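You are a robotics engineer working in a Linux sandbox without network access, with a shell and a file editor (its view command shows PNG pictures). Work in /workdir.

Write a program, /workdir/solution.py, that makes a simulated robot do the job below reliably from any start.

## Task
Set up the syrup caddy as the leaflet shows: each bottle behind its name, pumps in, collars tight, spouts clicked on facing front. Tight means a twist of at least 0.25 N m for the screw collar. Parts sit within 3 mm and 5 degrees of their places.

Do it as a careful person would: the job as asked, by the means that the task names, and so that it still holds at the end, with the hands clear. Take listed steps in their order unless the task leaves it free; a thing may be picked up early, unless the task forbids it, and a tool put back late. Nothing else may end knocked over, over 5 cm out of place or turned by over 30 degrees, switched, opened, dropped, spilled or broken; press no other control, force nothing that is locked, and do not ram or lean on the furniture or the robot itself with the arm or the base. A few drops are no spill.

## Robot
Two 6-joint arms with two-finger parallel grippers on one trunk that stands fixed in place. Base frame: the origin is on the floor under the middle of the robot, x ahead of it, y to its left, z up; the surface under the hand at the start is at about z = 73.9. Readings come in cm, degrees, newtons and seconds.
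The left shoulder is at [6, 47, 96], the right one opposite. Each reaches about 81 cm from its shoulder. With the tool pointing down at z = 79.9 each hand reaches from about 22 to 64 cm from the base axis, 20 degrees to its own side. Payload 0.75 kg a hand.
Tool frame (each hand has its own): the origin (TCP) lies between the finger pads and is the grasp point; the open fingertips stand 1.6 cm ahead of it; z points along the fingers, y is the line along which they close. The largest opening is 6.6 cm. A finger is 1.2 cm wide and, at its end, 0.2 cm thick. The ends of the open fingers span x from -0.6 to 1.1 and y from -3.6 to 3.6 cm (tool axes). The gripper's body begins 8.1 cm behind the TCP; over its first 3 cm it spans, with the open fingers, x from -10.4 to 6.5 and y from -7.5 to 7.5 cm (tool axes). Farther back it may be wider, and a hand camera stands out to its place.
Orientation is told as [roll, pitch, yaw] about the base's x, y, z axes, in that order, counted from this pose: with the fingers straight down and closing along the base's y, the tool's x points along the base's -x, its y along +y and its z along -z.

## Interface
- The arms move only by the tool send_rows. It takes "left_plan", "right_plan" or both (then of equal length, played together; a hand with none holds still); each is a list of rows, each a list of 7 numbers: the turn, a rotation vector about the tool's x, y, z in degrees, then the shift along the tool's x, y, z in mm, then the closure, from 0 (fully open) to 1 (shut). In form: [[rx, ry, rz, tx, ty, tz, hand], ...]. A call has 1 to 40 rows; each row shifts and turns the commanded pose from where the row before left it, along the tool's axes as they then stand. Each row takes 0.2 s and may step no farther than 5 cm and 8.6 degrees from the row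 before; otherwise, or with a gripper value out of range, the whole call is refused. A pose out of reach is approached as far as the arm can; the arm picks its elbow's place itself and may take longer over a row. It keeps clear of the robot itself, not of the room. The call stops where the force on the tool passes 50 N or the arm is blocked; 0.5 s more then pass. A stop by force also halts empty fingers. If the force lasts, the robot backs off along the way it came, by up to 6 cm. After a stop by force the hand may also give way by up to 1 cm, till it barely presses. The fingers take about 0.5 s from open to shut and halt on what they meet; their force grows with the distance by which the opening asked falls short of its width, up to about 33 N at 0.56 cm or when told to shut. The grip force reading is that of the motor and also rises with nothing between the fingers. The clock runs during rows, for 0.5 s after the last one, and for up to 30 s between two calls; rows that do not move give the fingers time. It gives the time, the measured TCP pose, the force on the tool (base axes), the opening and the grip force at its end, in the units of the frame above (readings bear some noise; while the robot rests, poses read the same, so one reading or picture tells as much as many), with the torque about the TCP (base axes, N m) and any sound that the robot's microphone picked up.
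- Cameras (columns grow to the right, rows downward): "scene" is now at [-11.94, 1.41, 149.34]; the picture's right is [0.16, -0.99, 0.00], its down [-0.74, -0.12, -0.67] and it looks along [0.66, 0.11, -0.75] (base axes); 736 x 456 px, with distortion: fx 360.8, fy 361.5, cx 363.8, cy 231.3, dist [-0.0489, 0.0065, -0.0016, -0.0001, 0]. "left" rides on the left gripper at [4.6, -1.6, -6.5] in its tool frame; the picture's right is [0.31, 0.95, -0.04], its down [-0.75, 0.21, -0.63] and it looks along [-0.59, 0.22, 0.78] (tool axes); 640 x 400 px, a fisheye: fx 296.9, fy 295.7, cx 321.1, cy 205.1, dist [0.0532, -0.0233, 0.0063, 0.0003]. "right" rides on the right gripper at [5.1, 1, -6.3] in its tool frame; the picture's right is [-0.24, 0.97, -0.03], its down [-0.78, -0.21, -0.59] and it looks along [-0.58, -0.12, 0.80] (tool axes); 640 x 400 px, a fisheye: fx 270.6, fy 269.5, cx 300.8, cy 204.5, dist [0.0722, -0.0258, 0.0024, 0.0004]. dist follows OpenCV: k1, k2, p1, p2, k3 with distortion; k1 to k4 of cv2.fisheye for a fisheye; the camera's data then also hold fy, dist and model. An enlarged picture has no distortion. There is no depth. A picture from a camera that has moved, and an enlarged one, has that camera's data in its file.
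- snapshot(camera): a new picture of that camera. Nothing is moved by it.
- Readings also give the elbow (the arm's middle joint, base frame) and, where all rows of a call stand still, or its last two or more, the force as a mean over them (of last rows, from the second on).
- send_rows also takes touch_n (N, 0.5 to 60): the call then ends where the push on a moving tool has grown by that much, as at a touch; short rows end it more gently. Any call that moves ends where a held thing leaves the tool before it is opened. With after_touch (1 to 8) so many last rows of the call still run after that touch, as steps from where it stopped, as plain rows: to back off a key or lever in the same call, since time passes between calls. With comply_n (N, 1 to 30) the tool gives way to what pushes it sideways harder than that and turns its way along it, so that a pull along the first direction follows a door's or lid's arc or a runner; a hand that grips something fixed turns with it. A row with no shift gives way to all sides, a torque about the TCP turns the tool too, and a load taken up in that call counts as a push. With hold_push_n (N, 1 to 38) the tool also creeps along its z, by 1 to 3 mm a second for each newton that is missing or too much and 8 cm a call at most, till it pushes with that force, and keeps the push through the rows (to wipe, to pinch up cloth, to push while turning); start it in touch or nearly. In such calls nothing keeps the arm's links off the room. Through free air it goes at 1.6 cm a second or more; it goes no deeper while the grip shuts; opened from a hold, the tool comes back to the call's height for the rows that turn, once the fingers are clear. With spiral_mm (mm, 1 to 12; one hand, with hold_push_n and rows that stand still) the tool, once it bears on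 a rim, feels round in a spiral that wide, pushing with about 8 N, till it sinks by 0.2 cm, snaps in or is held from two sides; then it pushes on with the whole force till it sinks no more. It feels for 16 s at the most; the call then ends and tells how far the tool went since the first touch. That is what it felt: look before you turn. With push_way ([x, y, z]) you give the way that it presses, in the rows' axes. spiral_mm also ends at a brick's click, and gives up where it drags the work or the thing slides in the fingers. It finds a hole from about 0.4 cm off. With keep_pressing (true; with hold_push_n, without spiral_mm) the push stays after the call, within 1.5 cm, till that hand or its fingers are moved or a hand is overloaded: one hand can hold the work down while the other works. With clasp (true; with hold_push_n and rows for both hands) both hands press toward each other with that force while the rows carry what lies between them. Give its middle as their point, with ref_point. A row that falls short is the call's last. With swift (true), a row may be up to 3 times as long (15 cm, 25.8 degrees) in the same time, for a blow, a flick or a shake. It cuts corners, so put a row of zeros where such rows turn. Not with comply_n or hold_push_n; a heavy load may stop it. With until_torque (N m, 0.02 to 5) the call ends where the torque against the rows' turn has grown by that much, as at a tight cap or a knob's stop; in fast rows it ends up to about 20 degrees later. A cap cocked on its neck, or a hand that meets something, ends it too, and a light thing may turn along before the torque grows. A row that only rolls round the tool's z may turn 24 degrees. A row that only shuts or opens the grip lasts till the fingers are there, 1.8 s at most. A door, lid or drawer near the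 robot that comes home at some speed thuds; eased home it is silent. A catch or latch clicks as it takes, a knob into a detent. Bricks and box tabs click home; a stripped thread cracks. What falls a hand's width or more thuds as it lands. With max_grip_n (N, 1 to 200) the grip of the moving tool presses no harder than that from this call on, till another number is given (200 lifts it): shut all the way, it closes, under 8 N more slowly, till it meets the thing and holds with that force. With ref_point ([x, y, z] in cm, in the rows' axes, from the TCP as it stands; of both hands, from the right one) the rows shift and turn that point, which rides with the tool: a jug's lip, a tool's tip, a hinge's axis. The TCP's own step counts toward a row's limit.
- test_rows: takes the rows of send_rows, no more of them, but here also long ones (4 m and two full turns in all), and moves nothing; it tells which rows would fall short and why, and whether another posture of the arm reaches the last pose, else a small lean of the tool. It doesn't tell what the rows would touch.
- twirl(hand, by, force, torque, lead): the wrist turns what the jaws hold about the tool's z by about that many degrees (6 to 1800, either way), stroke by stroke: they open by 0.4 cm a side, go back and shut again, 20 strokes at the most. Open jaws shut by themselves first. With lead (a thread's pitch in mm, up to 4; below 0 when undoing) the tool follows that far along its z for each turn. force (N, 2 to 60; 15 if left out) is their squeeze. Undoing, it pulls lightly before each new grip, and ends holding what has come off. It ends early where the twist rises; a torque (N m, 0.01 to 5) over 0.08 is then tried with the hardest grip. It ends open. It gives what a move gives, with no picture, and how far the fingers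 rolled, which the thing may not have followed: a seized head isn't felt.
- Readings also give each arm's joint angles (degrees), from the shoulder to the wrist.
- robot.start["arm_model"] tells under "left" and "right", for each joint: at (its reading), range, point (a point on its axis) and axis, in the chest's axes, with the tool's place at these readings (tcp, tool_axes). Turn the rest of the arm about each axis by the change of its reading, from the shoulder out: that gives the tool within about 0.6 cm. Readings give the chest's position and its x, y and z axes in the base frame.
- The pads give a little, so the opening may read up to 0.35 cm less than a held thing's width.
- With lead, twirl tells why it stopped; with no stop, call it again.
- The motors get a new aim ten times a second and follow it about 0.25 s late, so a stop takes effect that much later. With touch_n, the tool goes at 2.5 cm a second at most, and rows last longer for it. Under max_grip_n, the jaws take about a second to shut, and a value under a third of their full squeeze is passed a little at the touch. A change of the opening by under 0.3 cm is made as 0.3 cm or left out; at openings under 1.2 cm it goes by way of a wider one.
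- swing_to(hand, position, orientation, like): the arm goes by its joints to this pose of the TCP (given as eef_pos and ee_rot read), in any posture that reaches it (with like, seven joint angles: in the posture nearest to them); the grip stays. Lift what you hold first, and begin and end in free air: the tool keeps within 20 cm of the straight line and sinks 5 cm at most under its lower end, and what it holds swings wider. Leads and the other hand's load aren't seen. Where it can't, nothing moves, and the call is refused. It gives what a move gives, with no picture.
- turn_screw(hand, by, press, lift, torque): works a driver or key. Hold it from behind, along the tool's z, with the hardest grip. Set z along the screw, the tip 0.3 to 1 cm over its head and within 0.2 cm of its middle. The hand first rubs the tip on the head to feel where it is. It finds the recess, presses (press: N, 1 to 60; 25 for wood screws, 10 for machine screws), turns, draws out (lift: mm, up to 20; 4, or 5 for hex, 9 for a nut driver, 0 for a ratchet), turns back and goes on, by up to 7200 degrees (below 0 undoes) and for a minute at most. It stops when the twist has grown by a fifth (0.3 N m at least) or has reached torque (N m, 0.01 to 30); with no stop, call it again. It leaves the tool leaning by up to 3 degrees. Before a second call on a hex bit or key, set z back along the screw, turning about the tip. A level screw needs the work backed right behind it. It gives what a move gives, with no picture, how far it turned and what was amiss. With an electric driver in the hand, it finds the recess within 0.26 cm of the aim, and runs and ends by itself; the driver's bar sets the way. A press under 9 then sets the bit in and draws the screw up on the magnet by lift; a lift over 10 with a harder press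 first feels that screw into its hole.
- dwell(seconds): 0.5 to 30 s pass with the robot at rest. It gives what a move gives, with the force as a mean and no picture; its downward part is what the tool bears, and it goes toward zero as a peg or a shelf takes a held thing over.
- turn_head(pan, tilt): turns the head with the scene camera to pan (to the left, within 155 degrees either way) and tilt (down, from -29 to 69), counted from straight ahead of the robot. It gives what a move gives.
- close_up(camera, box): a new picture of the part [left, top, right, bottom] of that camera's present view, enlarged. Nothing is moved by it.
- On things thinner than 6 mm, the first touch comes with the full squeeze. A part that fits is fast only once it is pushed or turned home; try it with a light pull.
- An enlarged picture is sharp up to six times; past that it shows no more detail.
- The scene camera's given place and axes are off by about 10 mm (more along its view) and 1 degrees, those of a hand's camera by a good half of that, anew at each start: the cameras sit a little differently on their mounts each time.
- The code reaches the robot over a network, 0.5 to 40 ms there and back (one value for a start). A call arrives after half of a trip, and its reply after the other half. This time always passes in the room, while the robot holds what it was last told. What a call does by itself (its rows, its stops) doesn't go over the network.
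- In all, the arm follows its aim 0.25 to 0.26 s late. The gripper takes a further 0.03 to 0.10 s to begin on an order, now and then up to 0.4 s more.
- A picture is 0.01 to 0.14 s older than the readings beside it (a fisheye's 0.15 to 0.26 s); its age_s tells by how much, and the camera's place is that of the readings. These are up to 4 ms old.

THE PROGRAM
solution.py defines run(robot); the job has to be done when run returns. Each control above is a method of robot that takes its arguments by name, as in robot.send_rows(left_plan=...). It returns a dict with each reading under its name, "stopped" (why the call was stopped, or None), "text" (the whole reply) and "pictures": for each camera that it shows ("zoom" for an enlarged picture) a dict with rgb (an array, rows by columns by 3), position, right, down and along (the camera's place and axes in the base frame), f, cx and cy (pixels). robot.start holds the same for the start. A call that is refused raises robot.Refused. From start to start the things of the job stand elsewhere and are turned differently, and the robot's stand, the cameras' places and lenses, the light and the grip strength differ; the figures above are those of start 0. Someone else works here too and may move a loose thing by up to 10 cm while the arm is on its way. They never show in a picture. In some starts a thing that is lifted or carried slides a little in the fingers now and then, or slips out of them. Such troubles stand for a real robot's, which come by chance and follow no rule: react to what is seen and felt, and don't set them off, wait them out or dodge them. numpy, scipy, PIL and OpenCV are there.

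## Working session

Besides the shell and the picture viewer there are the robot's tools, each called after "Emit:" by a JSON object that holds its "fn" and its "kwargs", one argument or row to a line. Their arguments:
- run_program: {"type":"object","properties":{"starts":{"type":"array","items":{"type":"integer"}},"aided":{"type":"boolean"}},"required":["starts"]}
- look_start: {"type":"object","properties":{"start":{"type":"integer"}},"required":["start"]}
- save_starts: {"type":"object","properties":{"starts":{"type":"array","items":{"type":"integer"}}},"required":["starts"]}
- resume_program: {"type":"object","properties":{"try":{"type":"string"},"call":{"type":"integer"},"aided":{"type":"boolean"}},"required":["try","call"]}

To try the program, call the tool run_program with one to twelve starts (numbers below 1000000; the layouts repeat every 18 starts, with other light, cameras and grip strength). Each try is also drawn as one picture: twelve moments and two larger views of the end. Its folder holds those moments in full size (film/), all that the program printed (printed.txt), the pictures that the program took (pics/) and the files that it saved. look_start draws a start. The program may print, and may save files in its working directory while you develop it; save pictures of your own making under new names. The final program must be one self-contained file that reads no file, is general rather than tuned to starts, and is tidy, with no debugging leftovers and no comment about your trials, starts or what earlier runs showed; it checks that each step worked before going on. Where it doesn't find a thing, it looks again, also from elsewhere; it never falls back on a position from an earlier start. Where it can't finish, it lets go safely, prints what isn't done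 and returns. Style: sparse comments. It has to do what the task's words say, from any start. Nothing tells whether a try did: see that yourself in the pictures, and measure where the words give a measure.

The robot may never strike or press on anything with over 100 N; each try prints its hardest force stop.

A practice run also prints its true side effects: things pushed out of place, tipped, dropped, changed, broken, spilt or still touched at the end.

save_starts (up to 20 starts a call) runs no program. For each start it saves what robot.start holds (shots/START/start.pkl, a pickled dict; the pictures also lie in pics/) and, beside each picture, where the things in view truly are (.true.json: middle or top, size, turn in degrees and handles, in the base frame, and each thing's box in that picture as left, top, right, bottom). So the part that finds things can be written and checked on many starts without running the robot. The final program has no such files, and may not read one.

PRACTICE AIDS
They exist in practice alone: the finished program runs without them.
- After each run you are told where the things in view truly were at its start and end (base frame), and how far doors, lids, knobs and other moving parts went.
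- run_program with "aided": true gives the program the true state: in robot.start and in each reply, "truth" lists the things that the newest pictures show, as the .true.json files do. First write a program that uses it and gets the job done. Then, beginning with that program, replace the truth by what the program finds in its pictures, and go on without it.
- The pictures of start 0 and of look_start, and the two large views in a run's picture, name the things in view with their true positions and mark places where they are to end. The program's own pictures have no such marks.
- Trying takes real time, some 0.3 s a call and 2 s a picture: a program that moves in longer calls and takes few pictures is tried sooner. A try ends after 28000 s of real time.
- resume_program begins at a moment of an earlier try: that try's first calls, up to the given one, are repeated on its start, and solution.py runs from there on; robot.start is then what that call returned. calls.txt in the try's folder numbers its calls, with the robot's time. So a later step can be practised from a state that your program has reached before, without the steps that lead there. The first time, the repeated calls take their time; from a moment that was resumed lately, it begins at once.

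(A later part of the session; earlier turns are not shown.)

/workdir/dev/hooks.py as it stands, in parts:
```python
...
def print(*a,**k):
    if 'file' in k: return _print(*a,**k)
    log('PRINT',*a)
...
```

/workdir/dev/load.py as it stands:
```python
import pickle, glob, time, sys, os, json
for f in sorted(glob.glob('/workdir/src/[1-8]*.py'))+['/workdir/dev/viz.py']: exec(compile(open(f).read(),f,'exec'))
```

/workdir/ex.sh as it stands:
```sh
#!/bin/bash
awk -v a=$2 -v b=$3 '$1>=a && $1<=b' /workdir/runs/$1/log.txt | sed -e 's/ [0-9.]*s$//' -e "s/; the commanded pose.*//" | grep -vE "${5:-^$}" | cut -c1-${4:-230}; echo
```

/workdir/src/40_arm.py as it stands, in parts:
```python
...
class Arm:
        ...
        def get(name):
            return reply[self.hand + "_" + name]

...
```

View /workdir/runs/035_start233/film.png

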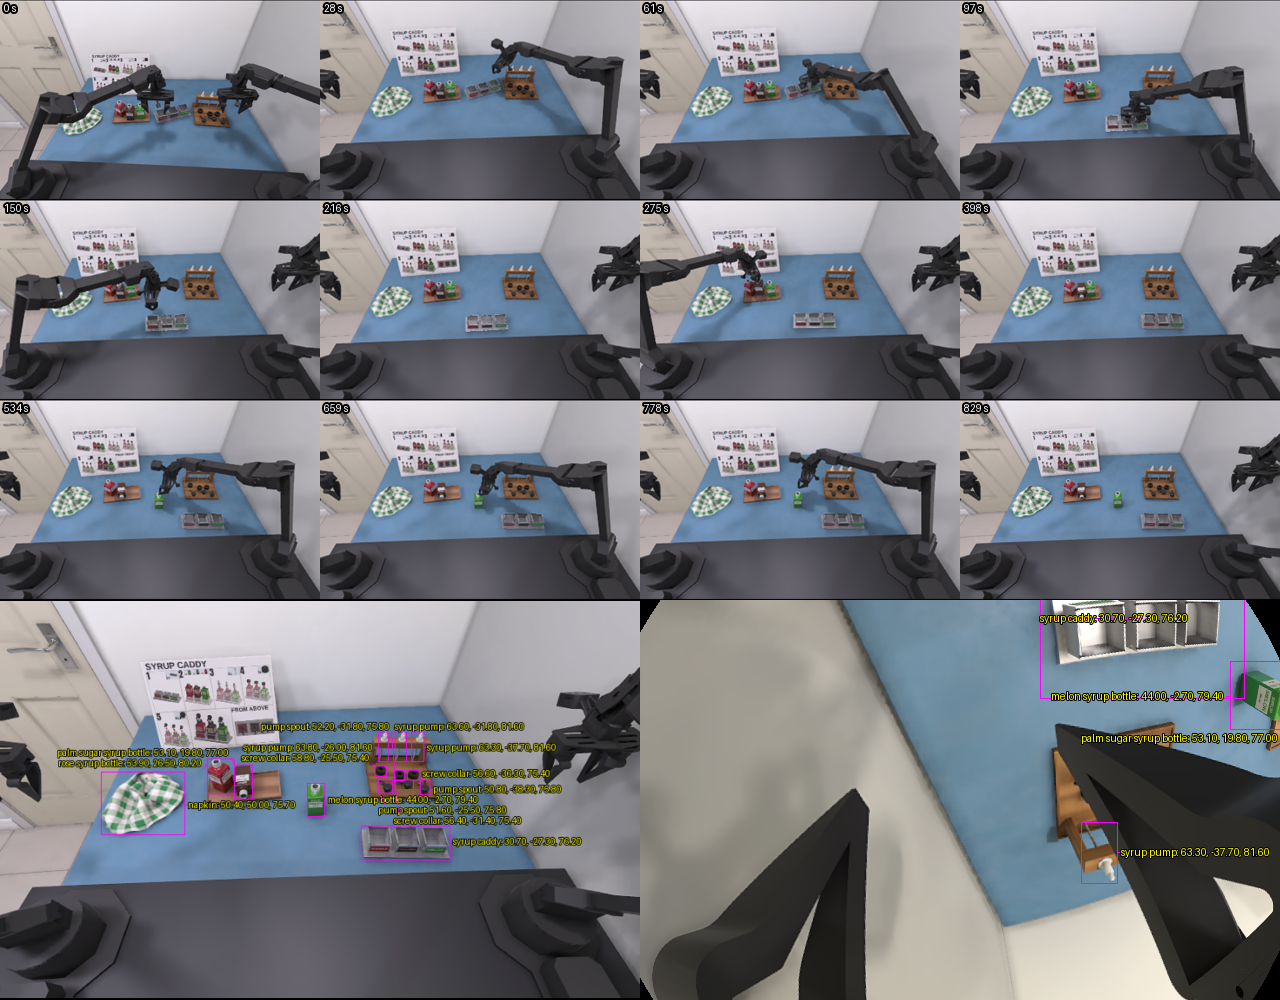

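```bash
cd /workdir && sed -n '162,176p;217,228p' runs/035_start233/calls.txt | cut -c1-260; ls runs/035_start233/pics | sed -n '1,400p' | grep -E "^(16[0-9]|17[0-9]|21[0-9]|22[0-9])" | grep png; cat src/40_arm.py
```

```text
162 246.3 s close_up
163 248.5 s send_rows
164 249.9 s send_rows
165 251.4 s send_rows
166 252.8 s send_rows
167 254.4 s send_rows
168 255.9 s send_rows
169 257.5 s send_rows
170 259.0 s send_rows
171 260.8 s send_rows
172 263.1 s send_rows
173 263.1 s close_up
174 266.2 s send_rows
175 273.2 s send_rows
176 273.2 s close_up
217 332.1 s close_up
218 334.7 s send_rows
219 336.0 s send_rows
220 337.6 s send_rows
221 338.9 s send_rows
222 340.4 s send_rows
223 342.1 s send_rows
224 343.6 s send_rows
225 346.4 s send_rows
226 346.4 s close_up
227 349.6 s send_rows
228 358.1 s send_rows
160_zoom.png
162_zoom.png
163_zoom.png
164_zoom.png
165_zoom.png
166_zoom.png
167_zoom.png
168_zoom.png
169_zoom.png
170_zoom.png
171_zoom.png
172_zoom.png
173_zoom.png
174_zoom.png
175_zoom.png
223_zoom.png
224_zoom.png
225_zoom.png
226_zoom.png
227_zoom.png
228_zoom.png
229_zoom.png
class Trouble(Exception):
    """A step has not worked."""


def eased(length, speed):
    """The share of a way that is behind after each row, for a gentle start and stop."""
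    for n in itertools.count(1):
        k = np.arange(n)
        steps = np.minimum(speed, np.minimum(0.6 * (k + 1) ** 1.5, 0.12 * (n - k) ** 2))
        if steps.sum() >= length:
            return np.cumsum(steps) / steps.sum()


class Chain:
    """The kinematics of one arm, from the model that the robot gives."""

    USED = [0, 1, 3, 4, 5, 6]

    def __init__(self, model, chest):
        self.at, self.limits = np.radians(model["at"])[self.USED], np.radians(model["range"])[self.USED]
        self.points = np.array(model["point"])[self.USED] + chest
        self.axes = unit(np.array(model["axis"])[self.USED])
        u, _, vt = np.linalg.svd(np.array(model["tool_axes"]).T)
        self.home = pose(np.array(model["tcp"]) + chest, u @ vt)
        self.shoulder = self.points[1]

    def frames(self, q):
        T, points, axes = np.eye(4), [], []
        for point, axis, angle in zip(self.points, self.axes, q - self.at):
            points.append(T[:3, :3] @ point + T[:3, 3])
            axes.append(T[:3, :3] @ axis)
            R = turn(axis * angle)
            T = T @ pose(point - R @ point, R)
        return T @ self.home, np.array(points), np.array(axes)

    def forward(self, q):
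        return self.frames(q)[0]

    def jacobian(self, q):
        T, points, axes = self.frames(q)
        return T, np.vstack([np.cross(axes, T[:3, 3] - points).T, axes.T])

    def weight_torques(self, q, load=0.0):
        """A rough reckoning of what the joints bear, in N m."""
        T, points, axes = self.frames(q)
        tip = T[:3, 3]
        masses = [(1, 0.8, (points[1] + 2 * points[2]) / 3), (2, 0.7, (points[2] + points[4]) / 2),
                  (4, 0.75, (points[4] + tip) / 2), (5, 0.1, apply(T, [-8, 0, -10])), (5, load, tip)]
        lever = sum(kg * (at - points) * (np.arange(6) <= last)[:, None] for last, kg, at in masses)
        return 0.0981 * (lever[:, 0] * axes[:, 1] - lever[:, 1] * axes[:, 0])

    def inverse(self, goal, q):
        """The joint angles near q that give the pose, or None."""
        q, scale = np.array(q, float), np.array([1, 1, 1, 20, 20, 20])
        for _ in range(40):
            T, J = self.jacobian(q)
            miss = np.r_[goal[:3, 3] - T[:3, 3], turn_of(goal[:3, :3] @ T[:3, :3].T)] * scale
            if np.abs(miss).max() < 1e-3:
                return q
            J = J * scale[:, None]
            dq = np.linalg.solve(J.T @ J + 0.05 * np.eye(6), J.T @ miss)
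            q += dq * min(1.0, 0.35 / np.abs(dq).max())
        return None

    def ease(self, q):
        """Degrees by which the posture keeps off the joints' ends, a straight elbow and a straight wrist."""
        ends = min((q - self.limits[:, 0]).min(), (self.limits[:, 1] - q).min())
        return min(ends - 6 * DEG, q[2] - 16 * DEG, q[4] - 12 * DEG) / DEG


class Arm:
    """Moves the true tool pose; cal holds joint offsets, the joints' flex and the camera's offset on its mount."""

    SAG = -np.array([0, 0.15, 0.14, 1.2, 0.7, 0]) * DEG
    FRICTION = np.array([0.15, 0.05, 0.4, 0.12, 0.15, 0.15]) * DEG
    LOAD_FRICTION = np.array([0, 0.095, 0, 0, 0, 0]) * DEG
    GIVE = np.array([0.2, 0.21, 0.21, 1.0, 0.41, 7.5]) * DEG
    FLEX = np.array([0, 0, 0, -0.2, -0.5, 0]) * DEG

    def __init__(self, robot, hand):
        self.robot, self.hand = robot, hand
        start = robot.start
        self.side = 1 if hand == "left" else -1
        self.chain = Chain(start["arm_model"][hand], np.array(start["chest position"]))
        self.cal = np.zeros(18)
        self.closure = self.load = 0.0
        self.parked, self.heard = False, ""
        self.read(start)
        self.aim = self.q.copy()
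        self.mount = inv(self.told) @ View(start["pictures"][hand]).T

    def read(self, reply):
        def get(name):
            return reply[self.hand + "_" + name]

        R = Rotation.from_euler("xyz", get("ee_rot"), degrees=True).as_matrix() @ DOWN_TOOL
        self.told = pose(get("eef_pos"), R)
        rough = np.radians(get("joint angles"))[Chain.USED]
        fine = self.chain.inverse(self.told, rough)
        self.q = rough if fine is None or np.abs(fine - rough).max() > DEG else fine
        self.gap, self.force, self.moment = get("finger_gap"), np.array(get("force")), np.array(get("moment"))
        self.heard += str(reply.get("heard") or "")
        return reply

    def bend(self, q, cal=None):
        cal = self.cal if cal is None else cal
        return cal[:6] + (self.FLEX + cal[6:12]) * self.chain.weight_torques(q, self.load)

    @property
    def T(self):
        return self.chain.forward(self.q + self.bend(self.q))

    @property
    def twist(self):
        return -self.moment @ self.told[:3, 2]

    def camera(self, q, cal):
        return self.chain.forward(q + self.bend(q, cal)) @ step(cal[12:]) @ self.mount

    def heading(self, point):
        way = point - self.chain.shoulder
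        return np.arctan2(way[1], way[0]) / DEG

    def solve(self, T, near=None):
        """The readings at which the tool truly has the pose T, or None."""
        if near is None:
            near = np.array([self.heading(apply(T, -20 * UP)) * DEG * self.chain.axes[0, 2], 0.2, 1.6, 0, 1.1, 0])
            now, _, axes = self.chain.frames(near)
            near[5] = wrap(yaw_of(T[:3, :3] @ now[:3, :3].T)) * DEG * np.sign(axes[5, 2])
        q = self.chain.inverse(T, near)
        if q is None:
            return None
        q = q - self.bend(q - self.bend(q))
        return q if self.chain.ease(q) > 0 else None

    def ease(self, *poses):
        """The least ease of the postures along a row of poses."""
        q, least = None, np.inf
        for T in poses:
            q = self.solve(T, q)
            if q is None:
                return -1.0
            least = min(least, self.chain.ease(q))
        return least

    def burden(self, T, load):
        """What the shoulder bears in a pose that is within reach, in N m."""
        return self.chain.weight_torques(self.solve(T), load)[1]

    def allowed(self, *poses):
        """Asks the robot whether the arm keeps clear of its body on the way through poses that are within reach."""
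        first, *later = [self.solve(T) for T in poses]
        frames = [self.chain.forward(q + self.lead(q)) for q in [*np.linspace(self.q, first, 7), *later]]
        moves = [inv(a) @ b for a, b in zip(frames, frames[1:])]
        rows = [np.r_[turn_of(move[:3, :3]) / DEG, 10 * move[:3, 3], 0].tolist() for move in moves]
        return "robot's body" not in self.robot.test_rows(**{self.hand + "_plan": rows})["text"]

    def lead(self, q, way=0):
        """How far the aim must lie off q to hold each joint (way 0) or to keep it moving (way 1 or -1)."""
        torque = self.chain.weight_torques(q, self.load)
        return self.SAG * torque + way * (self.FRICTION + self.LOAD_FRICTION * np.abs(torque))

    def swing(self, q):
        """Goes by the joints; afterwards the pose that the robot aims at is known again."""
        self.aim = q + self.lead(q)
        T = self.chain.forward(self.aim)
        angles = Rotation.from_matrix(T[:3, :3] @ DOWN_TOOL).as_euler("xyz", degrees=True)
        try:
            self.read(self.robot.swing_to(hand=self.hand, position=T[:3, 3].tolist(), orientation=angles.tolist(),
                                          like=np.insert(self.aim / DEG, 2, 0).tolist()))
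        except self.robot.Refused:
            self.aim = self.q + self.lead(self.q)

    def send(self, aims, rest=0, **options):
        rows, last = [], self.chain.forward(self.aim)
        for aim in aims:
            T = self.chain.forward(aim)
            move = inv(last) @ T
            spin = turn_of(move[:3, :3])
            n = int(max(norm(move[:3, 3]) / 4.8, norm(spin) / DEG / 8.4)) + 1
            rows += [[*spin / n / DEG, *turn(-spin * i / n) @ move[:3, 3] * 10 / n] for i in range(n)]
            last, self.aim, self.parked = T, aim, False
        rows = [[*map(float, row), float(self.closure)] for row in rows + [[0] * 6] * rest]
        for i in range(0, len(rows), 40):
            reply = self.read(self.robot.send_rows(**{self.hand + "_plan": rows[i:i + 40]}, **options))
            if reply["stopped"] or any("out of reach" in key for key in reply):
                self.swing(self.q)
                raise Trouble(f"the {self.hand} arm was stopped: {reply['stopped'] or 'out of reach'}")

    def follow(self, path, extra=0):
        """Leads each joint by its friction along the path, then takes the lead off so that nothing creeps."""
        aims, turned, way = [], self.q.copy(), np.zeros(6)
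        for q in path:
            moves = (np.abs(q - turned) > 0.06 * DEG) | ((q - turned) * way > 0)
            way, turned = np.where(moves, np.sign(q - turned), way), np.where(moves, q, turned)
            aims.append(q + self.lead(q, way) + extra)
        self.send(aims + aims[-1:] + [path[-1] + self.lead(path[-1], 0.4 * way) + extra])

    def effort(self, q, to):
        """The length in cm that a move of the joints counts for; the shoulder lifts slowly at a long reach."""
        heavy = max(self.chain.weight_torques(q, self.load)[1] - 8, 0)
        return max(0.5 * np.abs(to - q).max(), (0.5 + 0.4 * heavy) * (q - to)[1]) / DEG

    def plan(self, poses, speed):
        """Readings along straight lines through the poses, speed in cm a row."""
        a, path, marks = self.T, [self.q], [0.0]
        for b in poses:
            shift, spin = b[:3, 3] - a[:3, 3], turn_of(b[:3, :3] @ a[:3, :3].T)
            length = max(norm(shift), 0.5 * norm(spin) / DEG, 1e-3)
            n = int(length / 1.3) + 1
            for t in np.arange(1, n + 1) / n:
                q = self.solve(pose(a[:3, 3] + t * shift, turn(t * spin) @ a[:3, :3]), path[-1])
                if q is None:
                    raise Trouble(f"the {self.hand} arm cannot reach {b[:3, 3].round()}")
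                marks.append(marks[-1] + max(length / n, self.effort(path[-1], q)))
                path.append(q)
            a = b
        stops = eased(marks[-1], speed) * marks[-1]
        return np.transpose([np.interp(stops, marks, angles) for angles in np.transpose(path)])

    def move(self, *poses, speed=3.8):
        self.follow(self.plan(poses, speed))

    def glide(self, poses, most=0.8):
        """Goes slowly from pose to pose, making up for the lag of the step before; yields how far it is off each."""
        extra = np.zeros(6)
        for T in poses:
            path = self.plan([T], 0.7)
            self.follow(path, extra)
            extra = np.clip(extra + 0.8 * (path[-1] - self.q), -most * DEG, most * DEG)
            yield (self.T - T)[:3, 3]

    def travel(self, goal):
        """Turns all joints evenly to the goal, through free air."""
        q = self.solve(goal)
        if q is None:
            raise Trouble(f"the {self.hand} arm cannot reach {goal[:3, 3].round()}")
        length = max(norm(goal[:3, 3] - self.T[:3, 3]), 1.1 * self.effort(self.q, q))
        self.follow([self.q + t * (q - self.q) for t in eased(length, 3.8)])
        self.swing(q)

    def settle(self, goal, within, point=(0, 0, 0), tries=5):
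        """Works a point of the tool onto its goal, joint by joint, against their friction. Only in free air."""
        extra = np.zeros(6)
        for _ in range(tries):
            T = self.T
            at = apply(T, point)
            miss = np.r_[apply(goal, point) - at, turn_of(goal[:3, :3] @ T[:3, :3].T)]
            scale = 1 / np.array([within, within, 2 * within, *[0.5 * DEG + 0.1 * within] * 3])
            if norm((miss * scale)[:3]) < 1 and norm((miss * scale)[3:]) < 1:
                return
            J = self.chain.jacobian(self.q)[1]
            J[:3] += np.cross(J[3:].T, at - T[:3, 3]).T
            J, miss = J * scale[:, None], miss * scale

            def use(joints):
                dq = np.zeros(6)
                dq[joints] = np.linalg.lstsq(J[:, joints], miss, rcond=None)[0]
                return norm(J @ dq - miss) ** 2 + norm(J * 0.08 * DEG * (dq != 0)) ** 2, dq

            choices = [list(c) for n in range(1, 7) for c in itertools.combinations(range(6), n)]
            dq = min(map(use, choices), key=lambda c: c[0])[1]
            wanted, way = self.q + dq, np.sign(dq)
            aim = wanted + extra + self.lead(wanted, way)
            self.send([aim - 0.4 * dq, aim, aim, wanted + 0.5 * extra + self.lead(wanted, 0.4 * way)])
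            extra = np.clip(extra + 0.5 * (wanted - self.q), -0.4 * DEG, 0.4 * DEG)

    def press(self, q, newtons, point):
        """Bears straight down on a point from the posture q."""
        _, points, axes = self.chain.frames(q)
        aim = q + self.lead(q) - self.GIVE * newtons * np.cross(axes, point - points)[:, 2] / 100
        self.send([(self.aim + aim) / 2, aim], rest=1)

    def roll(self, degrees, **options):
        """Turns the wrist slowly, the way of a screw going in; tells whether it went all the way."""
        T, _, axes = self.chain.frames(self.q)
        way = np.eye(6)[5] * (axes[5] @ T[:3, 2]) * DEG
        try:
            self.send([self.aim + way * a for a in np.linspace(0, degrees, -(-degrees // 3) + 1)[1:]], **options)
        except Trouble:
            return False
        return True

    def jaws(self, gap):
        self.closure = float(np.clip(1 - gap / 6.6, 0, 1))
        self.send([], rest=1)
```

```bash
cd /workdir && python dev/ov.py 035_start233 3 0.6 160r 162r 173r 215r 217r 226r; sed -n 1,80p dev/main5.py | cut -c1-200 | head -120
```

```text
_fit_on=Job.fit_on
def fit_on(self,shape,count):
    if self.placed(shape)<count: checkpoint(self,f'{shape.name}{count}')
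    _fit_on(self,shape,count)
Job.fit_on=fit_on
def main(robot):
    job = Job(robot)
    try: job.work()
    except Trouble as t: log('GAVE UP',t)
    finally:
        job.clear_hands(); checkpoint(job,'end'); log('UNDONE',job.undone())
        if PX.truth: verdict(job)
```

View /workdir/pics/a.png

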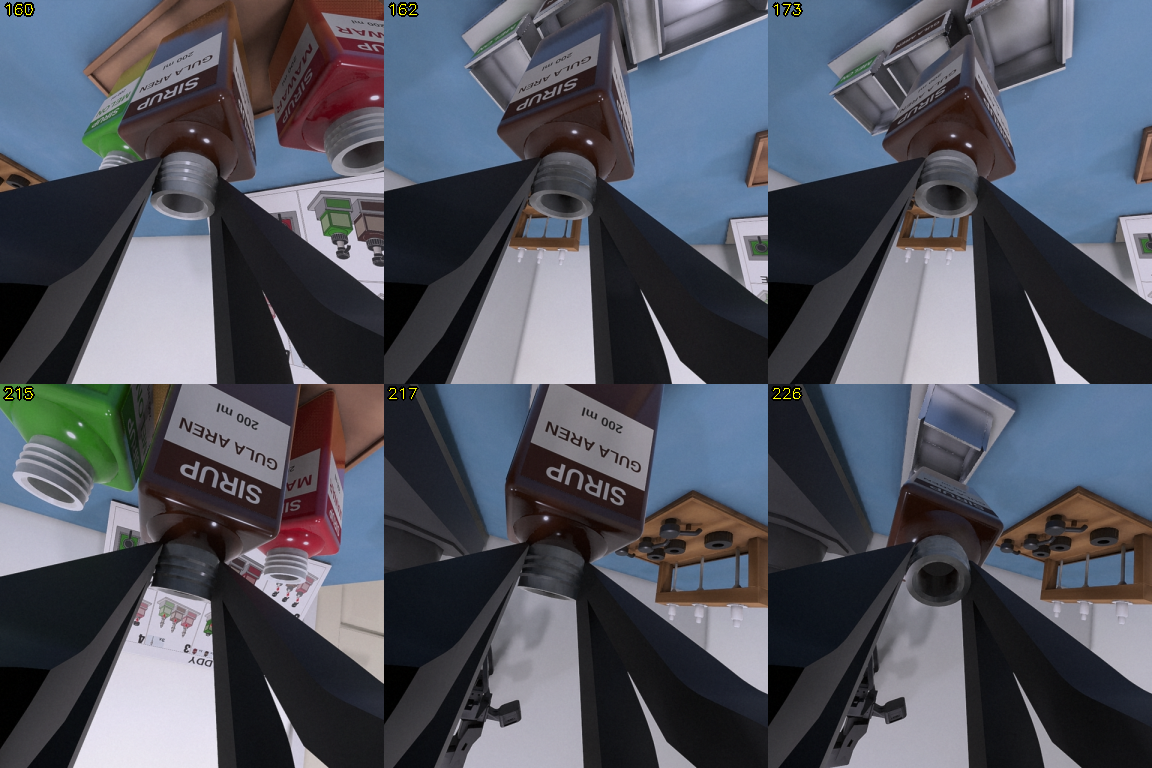

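```bash
cd /workdir && cp solution.py old/dev_035.py && cat > solution.py <<'E'
import numpy as np
from PIL import Image
def run(robot):
    r=robot.snapshot(camera="scene")
    for t in r["truth"]:
        s=str(t)
        if 'caddy' in s or 'palm' in s: print(s[:400])
    print(robot.start["text"][:900])
    p=r["pictures"]["scene"]
    R=np.array([p["right"],p["down"],p["along"]]); v=R@(np.array([31,-11,79])-p["position"]); u=p["f"]*v[:2]/v[2]+[p["cx"],p["cy"]]
    r=robot.close_up(camera="scene",box=[int(u[0]-90),int(u[1]-60),int(u[0]+90),int(u[1]+60)])
    Image.fromarray(r["pictures"]["zoom"]["rgb"]).save("my_zoom.png")
    r=robot.snapshot(camera="left")
    Image.fromarray(r["pictures"]["left"]["rgb"]).save("my_left.png")
E
```

```text
(no output)
```

Emit:
{"fn": "resume_program", "kwargs": {
  "try": "035_start233",
  "call": 169,
  "aided": true
}}

```text
start 233: the program ran to its end; ended at 258 s after 3 calls; force stops 0; side effects: syrups bottle2 is still touched; picture: runs/036_start233/film.png
truly, at the start (base frame, cm): syrup caddy middle [55.7, -6.6, 76.2], turned -70.0 degrees; rose syrup bottle middle [53.9, 26.5, 80.2], turned -119.0 degrees; syrup pump middle [63.8, -26.0, 81.6], turned -13.0 degrees; palm sugar syrup bottle middle [51.2, 19.9, 80.2], turned 91.0 degrees; syrup pump middle [63.6, -31.8, 81.6], turned 144.0 degrees; melon syrup bottle middle [52.6, 13.7, 80.2], turned 6.0 degrees; syrup pump middle [63.3, -37.7, 81.6], turned 28.0 degrees; screw collar middle [58.8, -25.5, 75.4], turned -27.0 degrees; pump spout middle [51.6, -25.5, 75.8], turned 118.0 degrees; screw collar middle [56.4, -31.4, 75.4], turned 41.0 degrees; pump spout middle [52.2, -31.8, 75.8], turned 158.0 degrees; screw collar middle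 [56.6, -36.3, 75.4], turned -128.0 degrees; pump spout middle [50.8, -38.3, 75.8], turned 72.0 degrees; pump stand middle [57.1, -31.6, 79.2], turned -92.0 degrees; bottle board middle [53.5, 20.0, 74.4], turned -84.0 degrees
truly, at the end (base frame, cm): syrup caddy middle [30.4, -7.2, 76.2], turned -89.0 degrees; rose syrup bottle middle [53.9, 26.5, 80.2], turned -119.0 degrees; syrup pump middle [63.8, -26.0, 81.6], turned -13.0 degrees; palm sugar syrup bottle middle [30.4, -7.1, 82.9], turned 90.0 degrees; syrup pump middle [63.6, -31.8, 81.6], turned 144.0 degrees; melon syrup bottle middle [52.6, 13.7, 80.2], turned 6.0 degrees; syrup pump middle [63.3, -37.7, 81.6], turned 28.0 degrees; screw collar middle [58.8, -25.5, 75.4], turned -27.0 degrees; pump spout middle [51.6, -25.5, 75.8], turned 118.0 degrees; screw collar middle [56.4, -31.4, 75.4], turned 41.0 degrees; pump spout middle [52.2, -31.8, 75.8], turned 158.0 degrees; screw collar middle [56.6, -36.3, 75.4], turned -128.0 degrees; pump spout middle [50.8, -38.3, 75.8], turned 72.0 degrees; bottle board middle [53.5, 20.0, 74.4], turned -84.0 degrees; pump stand middle [57.1, -31.6, 79.2], turned -92.0 degrees
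{'name': 'syrup caddy', 'centre': [30.4, -7.2, 76.2], 'size': [23.5, 8.9, 4.9], 'yaw': -89.0, 'tilt': 0, 'foot_top_z': [73.7, 78.6]}
{'name': 'palm sugar syrup bottle', 'centre': [30.4, -7.1, 82.9], 'size': [4.9, 4.9, 11.3], 'yaw': 90.0, 'tilt': 0, 'foot_top_z': [77.2, 88.5]}
time_s: 257.5
left_eef_pos: [30.83, -6.28, 88.45]
left_ee_rot: [1.3, -23.7, -44.9]
left_force: [-0.6, 2.1, -3.1]
left_moment: [-0.22, -0.06, 0.0]
left_finger_gap: 2.39
left_grip_force: 33.0
left_joint angles: [68.5, 37.6, 0.0, 70.7, -13.4, 51.2, 30.5]
left_elbow: [14.42, 25.6, 116.1]
right_eef_pos: [27.68, -52.72, 104.81]
right_ee_rot: [0.9, -1.9, 2.7]
right_force: [0.1, -0.2, 0.8]
right_moment: [0.01, 0.06, 0.03]
right_finger_gap: 6.6
right_grip_force: 0.0
right_joint angles: [-16.1, -26.5, 0.0, 117.9, 1.5, 87.2, -18.9]
right_elbow: [-1.79, -44.79, 125.49]
left joints allow a turn about the tool's z of: [200.0, -140.0]
chest position: [-0.0, 0.01, 95.99]
chest axes: [[1.0, 0.0, 0.0], [0.0, 1.0, 0.0], [0.0, 0.0, 1.0]]
head pan, tilt: [-2.9, 49.9]
```

Emit:
{"fn": "resume_program", "kwargs": {
  "try": "035_start233",
  "call": 170,
  "aided": true
}}

```text
start 233: the program ran to its end; ended at 259 s after 3 calls; force stops 0; side effects: syrups bottle2 is still touched; picture: runs/037_start233/film.png
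truly, at the start (base frame, cm): syrup caddy middle [55.7, -6.6, 76.2], turned -70.0 degrees; rose syrup bottle middle [53.9, 26.5, 80.2], turned -119.0 degrees; syrup pump middle [63.8, -26.0, 81.6], turned -13.0 degrees; palm sugar syrup bottle middle [51.2, 19.9, 80.2], turned 91.0 degrees; syrup pump middle [63.6, -31.8, 81.6], turned 144.0 degrees; melon syrup bottle middle [52.6, 13.7, 80.2], turned 6.0 degrees; syrup pump middle [63.3, -37.7, 81.6], turned 28.0 degrees; screw collar middle [58.8, -25.5, 75.4], turned -27.0 degrees; pump spout middle [51.6, -25.5, 75.8], turned 118.0 degrees; screw collar middle [56.4, -31.4, 75.4], turned 41.0 degrees; pump spout middle [52.2, -31.8, 75.8], turned 158.0 degrees; screw collar middle [56.6, -36.3, 75.4], turned -128.0 degrees; pump spout middle [50.8, -38.3, 75.8], turned 72.0 degrees; pump stand middle [57.1, -31.6, 79.2], turned -92.0 degrees; bottle board middle [53.5, 20.0, 74.4], turned -84.0 degrees
truly, at the end (base frame, cm): syrup caddy middle [31.4, -12.3, 76.2], turned -93.0 degrees; rose syrup bottle middle [53.9, 26.5, 80.2], turned -119.0 degrees; syrup pump middle [63.8, -26.0, 81.6], turned -13.0 degrees; palm sugar syrup bottle middle [30.3, -10.3, 82.9], turned 82.0 degrees; syrup pump middle [63.6, -31.8, 81.6], turned 144.0 degrees; melon syrup bottle middle [52.6, 13.7, 80.2], turned 6.0 degrees; syrup pump middle [63.3, -37.7, 81.6], turned 28.0 degrees; screw collar middle [58.8, -25.5, 75.4], turned -27.0 degrees; pump spout middle [51.6, -25.5, 75.8], turned 118.0 degrees; screw collar middle [56.4, -31.4, 75.4], turned 41.0 degrees; pump spout middle [52.2, -31.8, 75.8], turned 158.0 degrees; screw collar middle [56.6, -36.3, 75.4], turned -128.0 degrees; pump spout middle [50.8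, -38.3, 75.8], turned 72.0 degrees; bottle board middle [53.5, 20.0, 74.4], turned -84.0 degrees; pump stand middle [57.1, -31.6, 79.2], turned -92.0 degrees
{'name': 'syrup caddy', 'centre': [31.1, -11.9, 76.2], 'size': [23.5, 8.9, 4.9], 'yaw': -92.0, 'tilt': 0, 'foot_top_z': [73.7, 78.6]}
{'name': 'palm sugar syrup bottle', 'centre': [30.3, -10.0, 82.7], 'size': [4.9, 4.9, 11.3], 'yaw': 85.0, 'tilt': 26, 'foot_top_z': [76.2, 89.2]}
time_s: 259.0
left_eef_pos: [30.07, -6.99, 87.91]
left_ee_rot: [0.2, -24.5, -44.7]
left_force: [0.8, -6.8, 1.1]
left_moment: [-0.53, 0.17, 0.01]
left_finger_gap: 2.52
left_grip_force: 31.7
left_joint angles: [69.4, 38.1, 0.0, 71.1, -13.5, 49.2, 31.6]
left_elbow: [14.22, 25.3, 116.0]
right_eef_pos: [27.68, -52.72, 104.81]
right_ee_rot: [0.9, -1.9, 2.7]
right_force: [0.2, -0.3, 0.7]
right_moment: [0.03, 0.07, 0.03]
right_finger_gap: 6.6
right_grip_force: 0.0
right_joint angles: [-16.1, -26.5, 0.0, 117.9, 1.5, 87.2, -18.9]
right_elbow: [-1.79, -44.79, 125.49]
left joints allow a turn about the tool's z of: [200.0, -140.0]
chest position: [-0.0, -0.02, 95.99]
chest axes: [[1.0, 0.0, 0.0], [0.0, 1.0, 0.0003], [0.0, -0.0003, 1.0]]
head pan, tilt: [-2.9, 49.9]
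```

Emit:
{"fn": "resume_program", "kwargs": {
  "try": "035_start233",
  "call": 224,
  "aided": true
}}

```text
start 233: the program ran to its end; ended at 344 s after 3 calls; force stops 0; side effects: syrups bottle2 is still touched; picture: runs/038_start233/film.png
truly, at the start (base frame, cm): syrup caddy middle [55.7, -6.6, 76.2], turned -70.0 degrees; rose syrup bottle middle [53.9, 26.5, 80.2], turned -119.0 degrees; syrup pump middle [63.8, -26.0, 81.6], turned -13.0 degrees; palm sugar syrup bottle middle [51.2, 19.9, 80.2], turned 91.0 degrees; syrup pump middle [63.6, -31.8, 81.6], turned 144.0 degrees; melon syrup bottle middle [52.6, 13.7, 80.2], turned 6.0 degrees; syrup pump middle [63.3, -37.7, 81.6], turned 28.0 degrees; screw collar middle [58.8, -25.5, 75.4], turned -27.0 degrees; pump spout middle [51.6, -25.5, 75.8], turned 118.0 degrees; screw collar middle [56.4, -31.4, 75.4], turned 41.0 degrees; pump spout middle [52.2, -31.8, 75.8], turned 158.0 degrees; screw collar middle [56.6, -36.3, 75.4], turned -128.0 degrees; pump spout middle [50.8, -38.3, 75.8], turned 72.0 degrees; pump stand middle [57.1, -31.6, 79.2], turned -92.0 degrees; bottle board middle [53.5, 20.0, 74.4], turned -84.0 degrees
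truly, at the end (base frame, cm): syrup caddy middle [30.7, -27.3, 76.2], turned -93.0 degrees; rose syrup bottle middle [53.9, 26.5, 80.2], turned -119.0 degrees; syrup pump middle [63.8, -26.0, 81.6], turned -13.0 degrees; palm sugar syrup bottle middle [31.6, -15.2, 84.0], turned -3.0 degrees; syrup pump middle [63.6, -31.8, 81.6], turned 144.0 degrees; melon syrup bottle middle [52.6, 13.7, 80.2], turned 6.0 degrees; syrup pump middle [63.3, -37.7, 81.6], turned 28.0 degrees; screw collar middle [58.8, -25.5, 75.4], turned -27.0 degrees; pump spout middle [51.6, -25.5, 75.8], turned 118.0 degrees; screw collar middle [56.4, -31.4, 75.4], turned 41.0 degrees; pump spout middle [52.2, -31.8, 75.8], turned 158.0 degrees; screw collar middle [56.6, -36.3, 75.4], turned -128.0 degrees; pump spout middle [50.8, -38.3, 75.8], turned 72.0 degrees; pump stand middle [57.1, -31.6, 79.2], turned -92.0 degrees; bottle board middle [53.5, 20.0, 74.4], turned -84.0 degrees
{'name': 'syrup caddy', 'centre': [30.7, -27.3, 76.2], 'size': [23.5, 8.9, 4.9], 'yaw': -93.0, 'tilt': 0, 'foot_top_z': [73.7, 78.6]}
{'name': 'palm sugar syrup bottle', 'centre': [31.6, -15.2, 84.0], 'size': [4.9, 4.9, 11.3], 'yaw': -3.0, 'tilt': 46, 'foot_top_z': [78.3, 89.7]}
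time_s: 343.6
left_eef_pos: [31.7, -10.93, 87.95]
left_ee_rot: [-1.1, -44.5, -91.9]
left_force: [-2.2, 3.3, 3.8]
left_moment: [-0.18, 0.01, -0.09]
left_finger_gap: 2.39
left_grip_force: 33.0
left_joint angles: [58.9, 40.8, 0.0, 74.0, 44.4, 34.6, -64.0]
left_elbow: [18.52, 26.4, 114.8]
right_eef_pos: [27.69, -52.71, 104.81]
right_ee_rot: [0.9, -1.9, 2.7]
right_force: [0.2, -0.2, 0.8]
right_moment: [0.01, 0.06, 0.03]
right_finger_gap: 6.6
right_grip_force: 0.0
right_joint angles: [-16.0, -26.6, 0.0, 117.9, 1.5, 87.1, -18.9]
right_elbow: [-1.79, -44.79, 125.49]
left joints allow a turn about the tool's z of: [110.0, -240.0]
chest position: [-0.01, 0.02, 95.99]
chest axes: [[1.0, 0.0, 0.0001], [0.0, 1.0, -0.0001], [-0.0001, 0.0001, 1.0]]
head pan, tilt: [-2.9, 49.9]
```

```bash
cd /workdir && cat > solution.py <<'E'
import numpy as np
from scipy.spatial.transform import Rotation
def run(robot):
    r=robot.start
    R=Rotation.from_euler("xyz",r["left_ee_rot"],degrees=True).as_matrix()@np.diag([-1,1,-1])
    for i in range(16):
        r=robot.send_rows(left_plan=[[0,0,0,*map(float,-(1.5 if i<11 else 0)*R[2]),1]])
        s=robot.snapshot(camera="scene")
        o=[(t['centre'],t['yaw'],t['tilt']) for t in s["truth"] if 'caddy' in t['name'] or 'palm' in t['name']]
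        print(r["time_s"],r["left_eef_pos"],r["left_force"],r.get("heard"),o)
E
./ex.sh 035_start237 186 204 200
```

```text
188 choose 0.7 left slant 35.0 pick 34.87 place 35.0 burden 10.0 10.41 [43. -4. 73.86] yaw 60.0 lean 0.0
188 TAKE
192 see see_near bottle 1 [192] sc 0.61 seen 0.62 x [-0.06 -0.2 0.2 ] [-0.1 -0.4 1. ] [57.4 13.75 74.65] yaw 89.2 lean 0.3 | true [56.8 14. 74.6] yaw 179 tilt 0
196 glide [[9 -1 14] [3 -10 12] [4 7 4]]
196 settle [0.04 0.07 0.04]
197 jaws 0 2.55
198 send_rows {'stopped': 'stopped in row 5 (left hand): the held thing left the tool
199 PRINT add_part: the left arm was stopped: stopped in row 5 (left hand): the held thing left the tool
201 jaws 1.6 1.59
204 ADD_PART bottle 2 t 309.6
```

Emit:
{"fn": "resume_program", "kwargs": {
  "try": "035_start233",
  "call": 169,
  "aided": true
}}

```text
start 233: the program ran to its end; ended at 270 s after 32 calls; force stops 0; side effects: syrups bottle2 is still touched; picture: runs/039_start233/film.png
truly, at the start (base frame, cm): syrup caddy middle [55.7, -6.6, 76.2], turned -70.0 degrees; rose syrup bottle middle [53.9, 26.5, 80.2], turned -119.0 degrees; syrup pump middle [63.8, -26.0, 81.6], turned -13.0 degrees; palm sugar syrup bottle middle [51.2, 19.9, 80.2], turned 91.0 degrees; syrup pump middle [63.6, -31.8, 81.6], turned 144.0 degrees; melon syrup bottle middle [52.6, 13.7, 80.2], turned 6.0 degrees; syrup pump middle [63.3, -37.7, 81.6], turned 28.0 degrees; screw collar middle [58.8, -25.5, 75.4], turned -27.0 degrees; pump spout middle [51.6, -25.5, 75.8], turned 118.0 degrees; screw collar middle [56.4, -31.4, 75.4], turned 41.0 degrees; pump spout middle [52.2, -31.8, 75.8], turned 158.0 degrees; screw collar middle [56.6, -36.3, 75.4], turned -128.0 degrees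; pump spout middle [50.8, -38.3, 75.8], turned 72.0 degrees; pump stand middle [57.1, -31.6, 79.2], turned -92.0 degrees; bottle board middle [53.5, 20.0, 74.4], turned -84.0 degrees
truly, at the end (base frame, cm): syrup caddy middle [30.4, -7.2, 76.2], turned -89.0 degrees; rose syrup bottle middle [53.9, 26.5, 80.2], turned -119.0 degrees; syrup pump middle [63.8, -26.0, 81.6], turned -13.0 degrees; palm sugar syrup bottle middle [30.5, -7.2, 81.8], turned 90.0 degrees; syrup pump middle [63.6, -31.8, 81.6], turned 144.0 degrees; melon syrup bottle middle [52.6, 13.7, 80.2], turned 6.0 degrees; syrup pump middle [63.3, -37.7, 81.6], turned 28.0 degrees; screw collar middle [58.8, -25.5, 75.4], turned -27.0 degrees; pump spout middle [51.6, -25.5, 75.8], turned 118.0 degrees; screw collar middle [56.4, -31.4, 75.4], turned 41.0 degrees; pump spout middle [52.2, -31.8, 75.8], turned 158.0 degrees; screw collar middle [56.6, -36.3, 75.4], turned -128.0 degrees; pump spout middle [50.8, -38.3, 75.8], turned 72.0 degrees; bottle board middle [53.5, 20.0, 74.4], turned -84.0 degrees; pump stand middle [57.1, -31.6, 79.2], turned -92.0 degrees
258.2 [30.82, -6.28, 88.45] [-1.8, 3.9, -3.9] None [([30.4, -7.2, 76.2], -89.0, 0), ([30.4, -7.1, 82.9], 90.0, 0)]
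259.0 [30.82, -6.28, 88.46] [-0.5, 3.0, -3.1] None [([30.4, -7.2, 76.2], -89.0, 0), ([30.4, -7.1, 82.9], 90.0, 0)]
259.8 [30.85, -6.3, 88.48] [-0.2, 1.7, -2.0] None [([30.4, -7.2, 76.2], -89.0, 0), ([30.4, -7.1, 82.9], 90.0, 0)]
260.5 [30.86, -6.34, 88.49] [0.0, 0.2, -1.3] None [([30.4, -7.2, 76.2], -89.0, 0), ([30.5, -7.2, 82.9], 90.0, 0)]
261.3 [30.86, -6.35, 88.38] [-1.3, 0.6, -1.5] None [([30.4, -7.2, 76.2], -89.0, 0), ([30.5, -7.2, 82.8], 90.0, 0)]
262.1 [30.88, -6.34, 88.24] [-0.2, 1.2, -0.4] None [([30.4, -7.2, 76.2], -89.0, 0), ([30.5, -7.2, 82.6], 90.0, 0)]
262.9 [30.88, -6.36, 88.08] [0.3, 1.2, -1.0] None [([30.4, -7.2, 76.2], -89.0, 0), ([30.5, -7.2, 82.5], 90.0, 0)]
263.6 [30.88, -6.37, 87.88] [-0.3, 0.8, -0.4] None [([30.4, -7.2, 76.2], -89.0, 0), ([30.5, -7.2, 82.3], 90.0, 0)]
264.4 [30.9, -6.39, 87.69] [-0.8, 0.4, -1.0] None [([30.4, -7.2, 76.2], -89.0, 0), ([30.5, -7.2, 82.1], 90.0, 0)]
265.2 [30.88, -6.42, 87.6] [-1.4, 0.6, -0.2] None [([30.4, -7.2, 76.2], -89.0, 0), ([30.5, -7.2, 82.0], 90.0, 0)]
266.0 [30.91, -6.39, 87.41] [-0.2, 0.5, 0.5] None [([30.4, -7.2, 76.2], -89.0, 0), ([30.5, -7.2, 81.8], 90.0, 0)]
266.7 [30.91, -6.39, 87.41] [-0.9, 0.7, -0.8] None [([30.4, -7.2, 76.2], -89.0, 0), ([30.5, -7.2, 81.8], 90.0, 0)]
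267.5 [30.92, -6.39, 87.41] [-0.4, 0.4, -1.1] None [([30.4, -7.2, 76.2], -89.0, 0), ([30.5, -7.2, 81.8], 90.0, 0)]
268.3 [30.92, -6.39, 87.41] [0.0, -0.2, -0.8] None [([30.4, -7.2, 76.2], -89.0, 0), ([30.5, -7.2, 81.8], 90.0, 0)]
269.1 [30.92, -6.39, 87.41] [-0.5, 0.7, -0.6] None [([30.4, -7.2, 76.2], -89.0, 0), ([30.5, -7.2, 81.8], 90.0, 0)]
269.9 [30.92, -6.39, 87.41] [-1.0, 0.8, -1.0] None [([30.4, -7.2, 76.2], -89.0, 0), ([30.5, -7.2, 81.8], 90.0, 0)]
```

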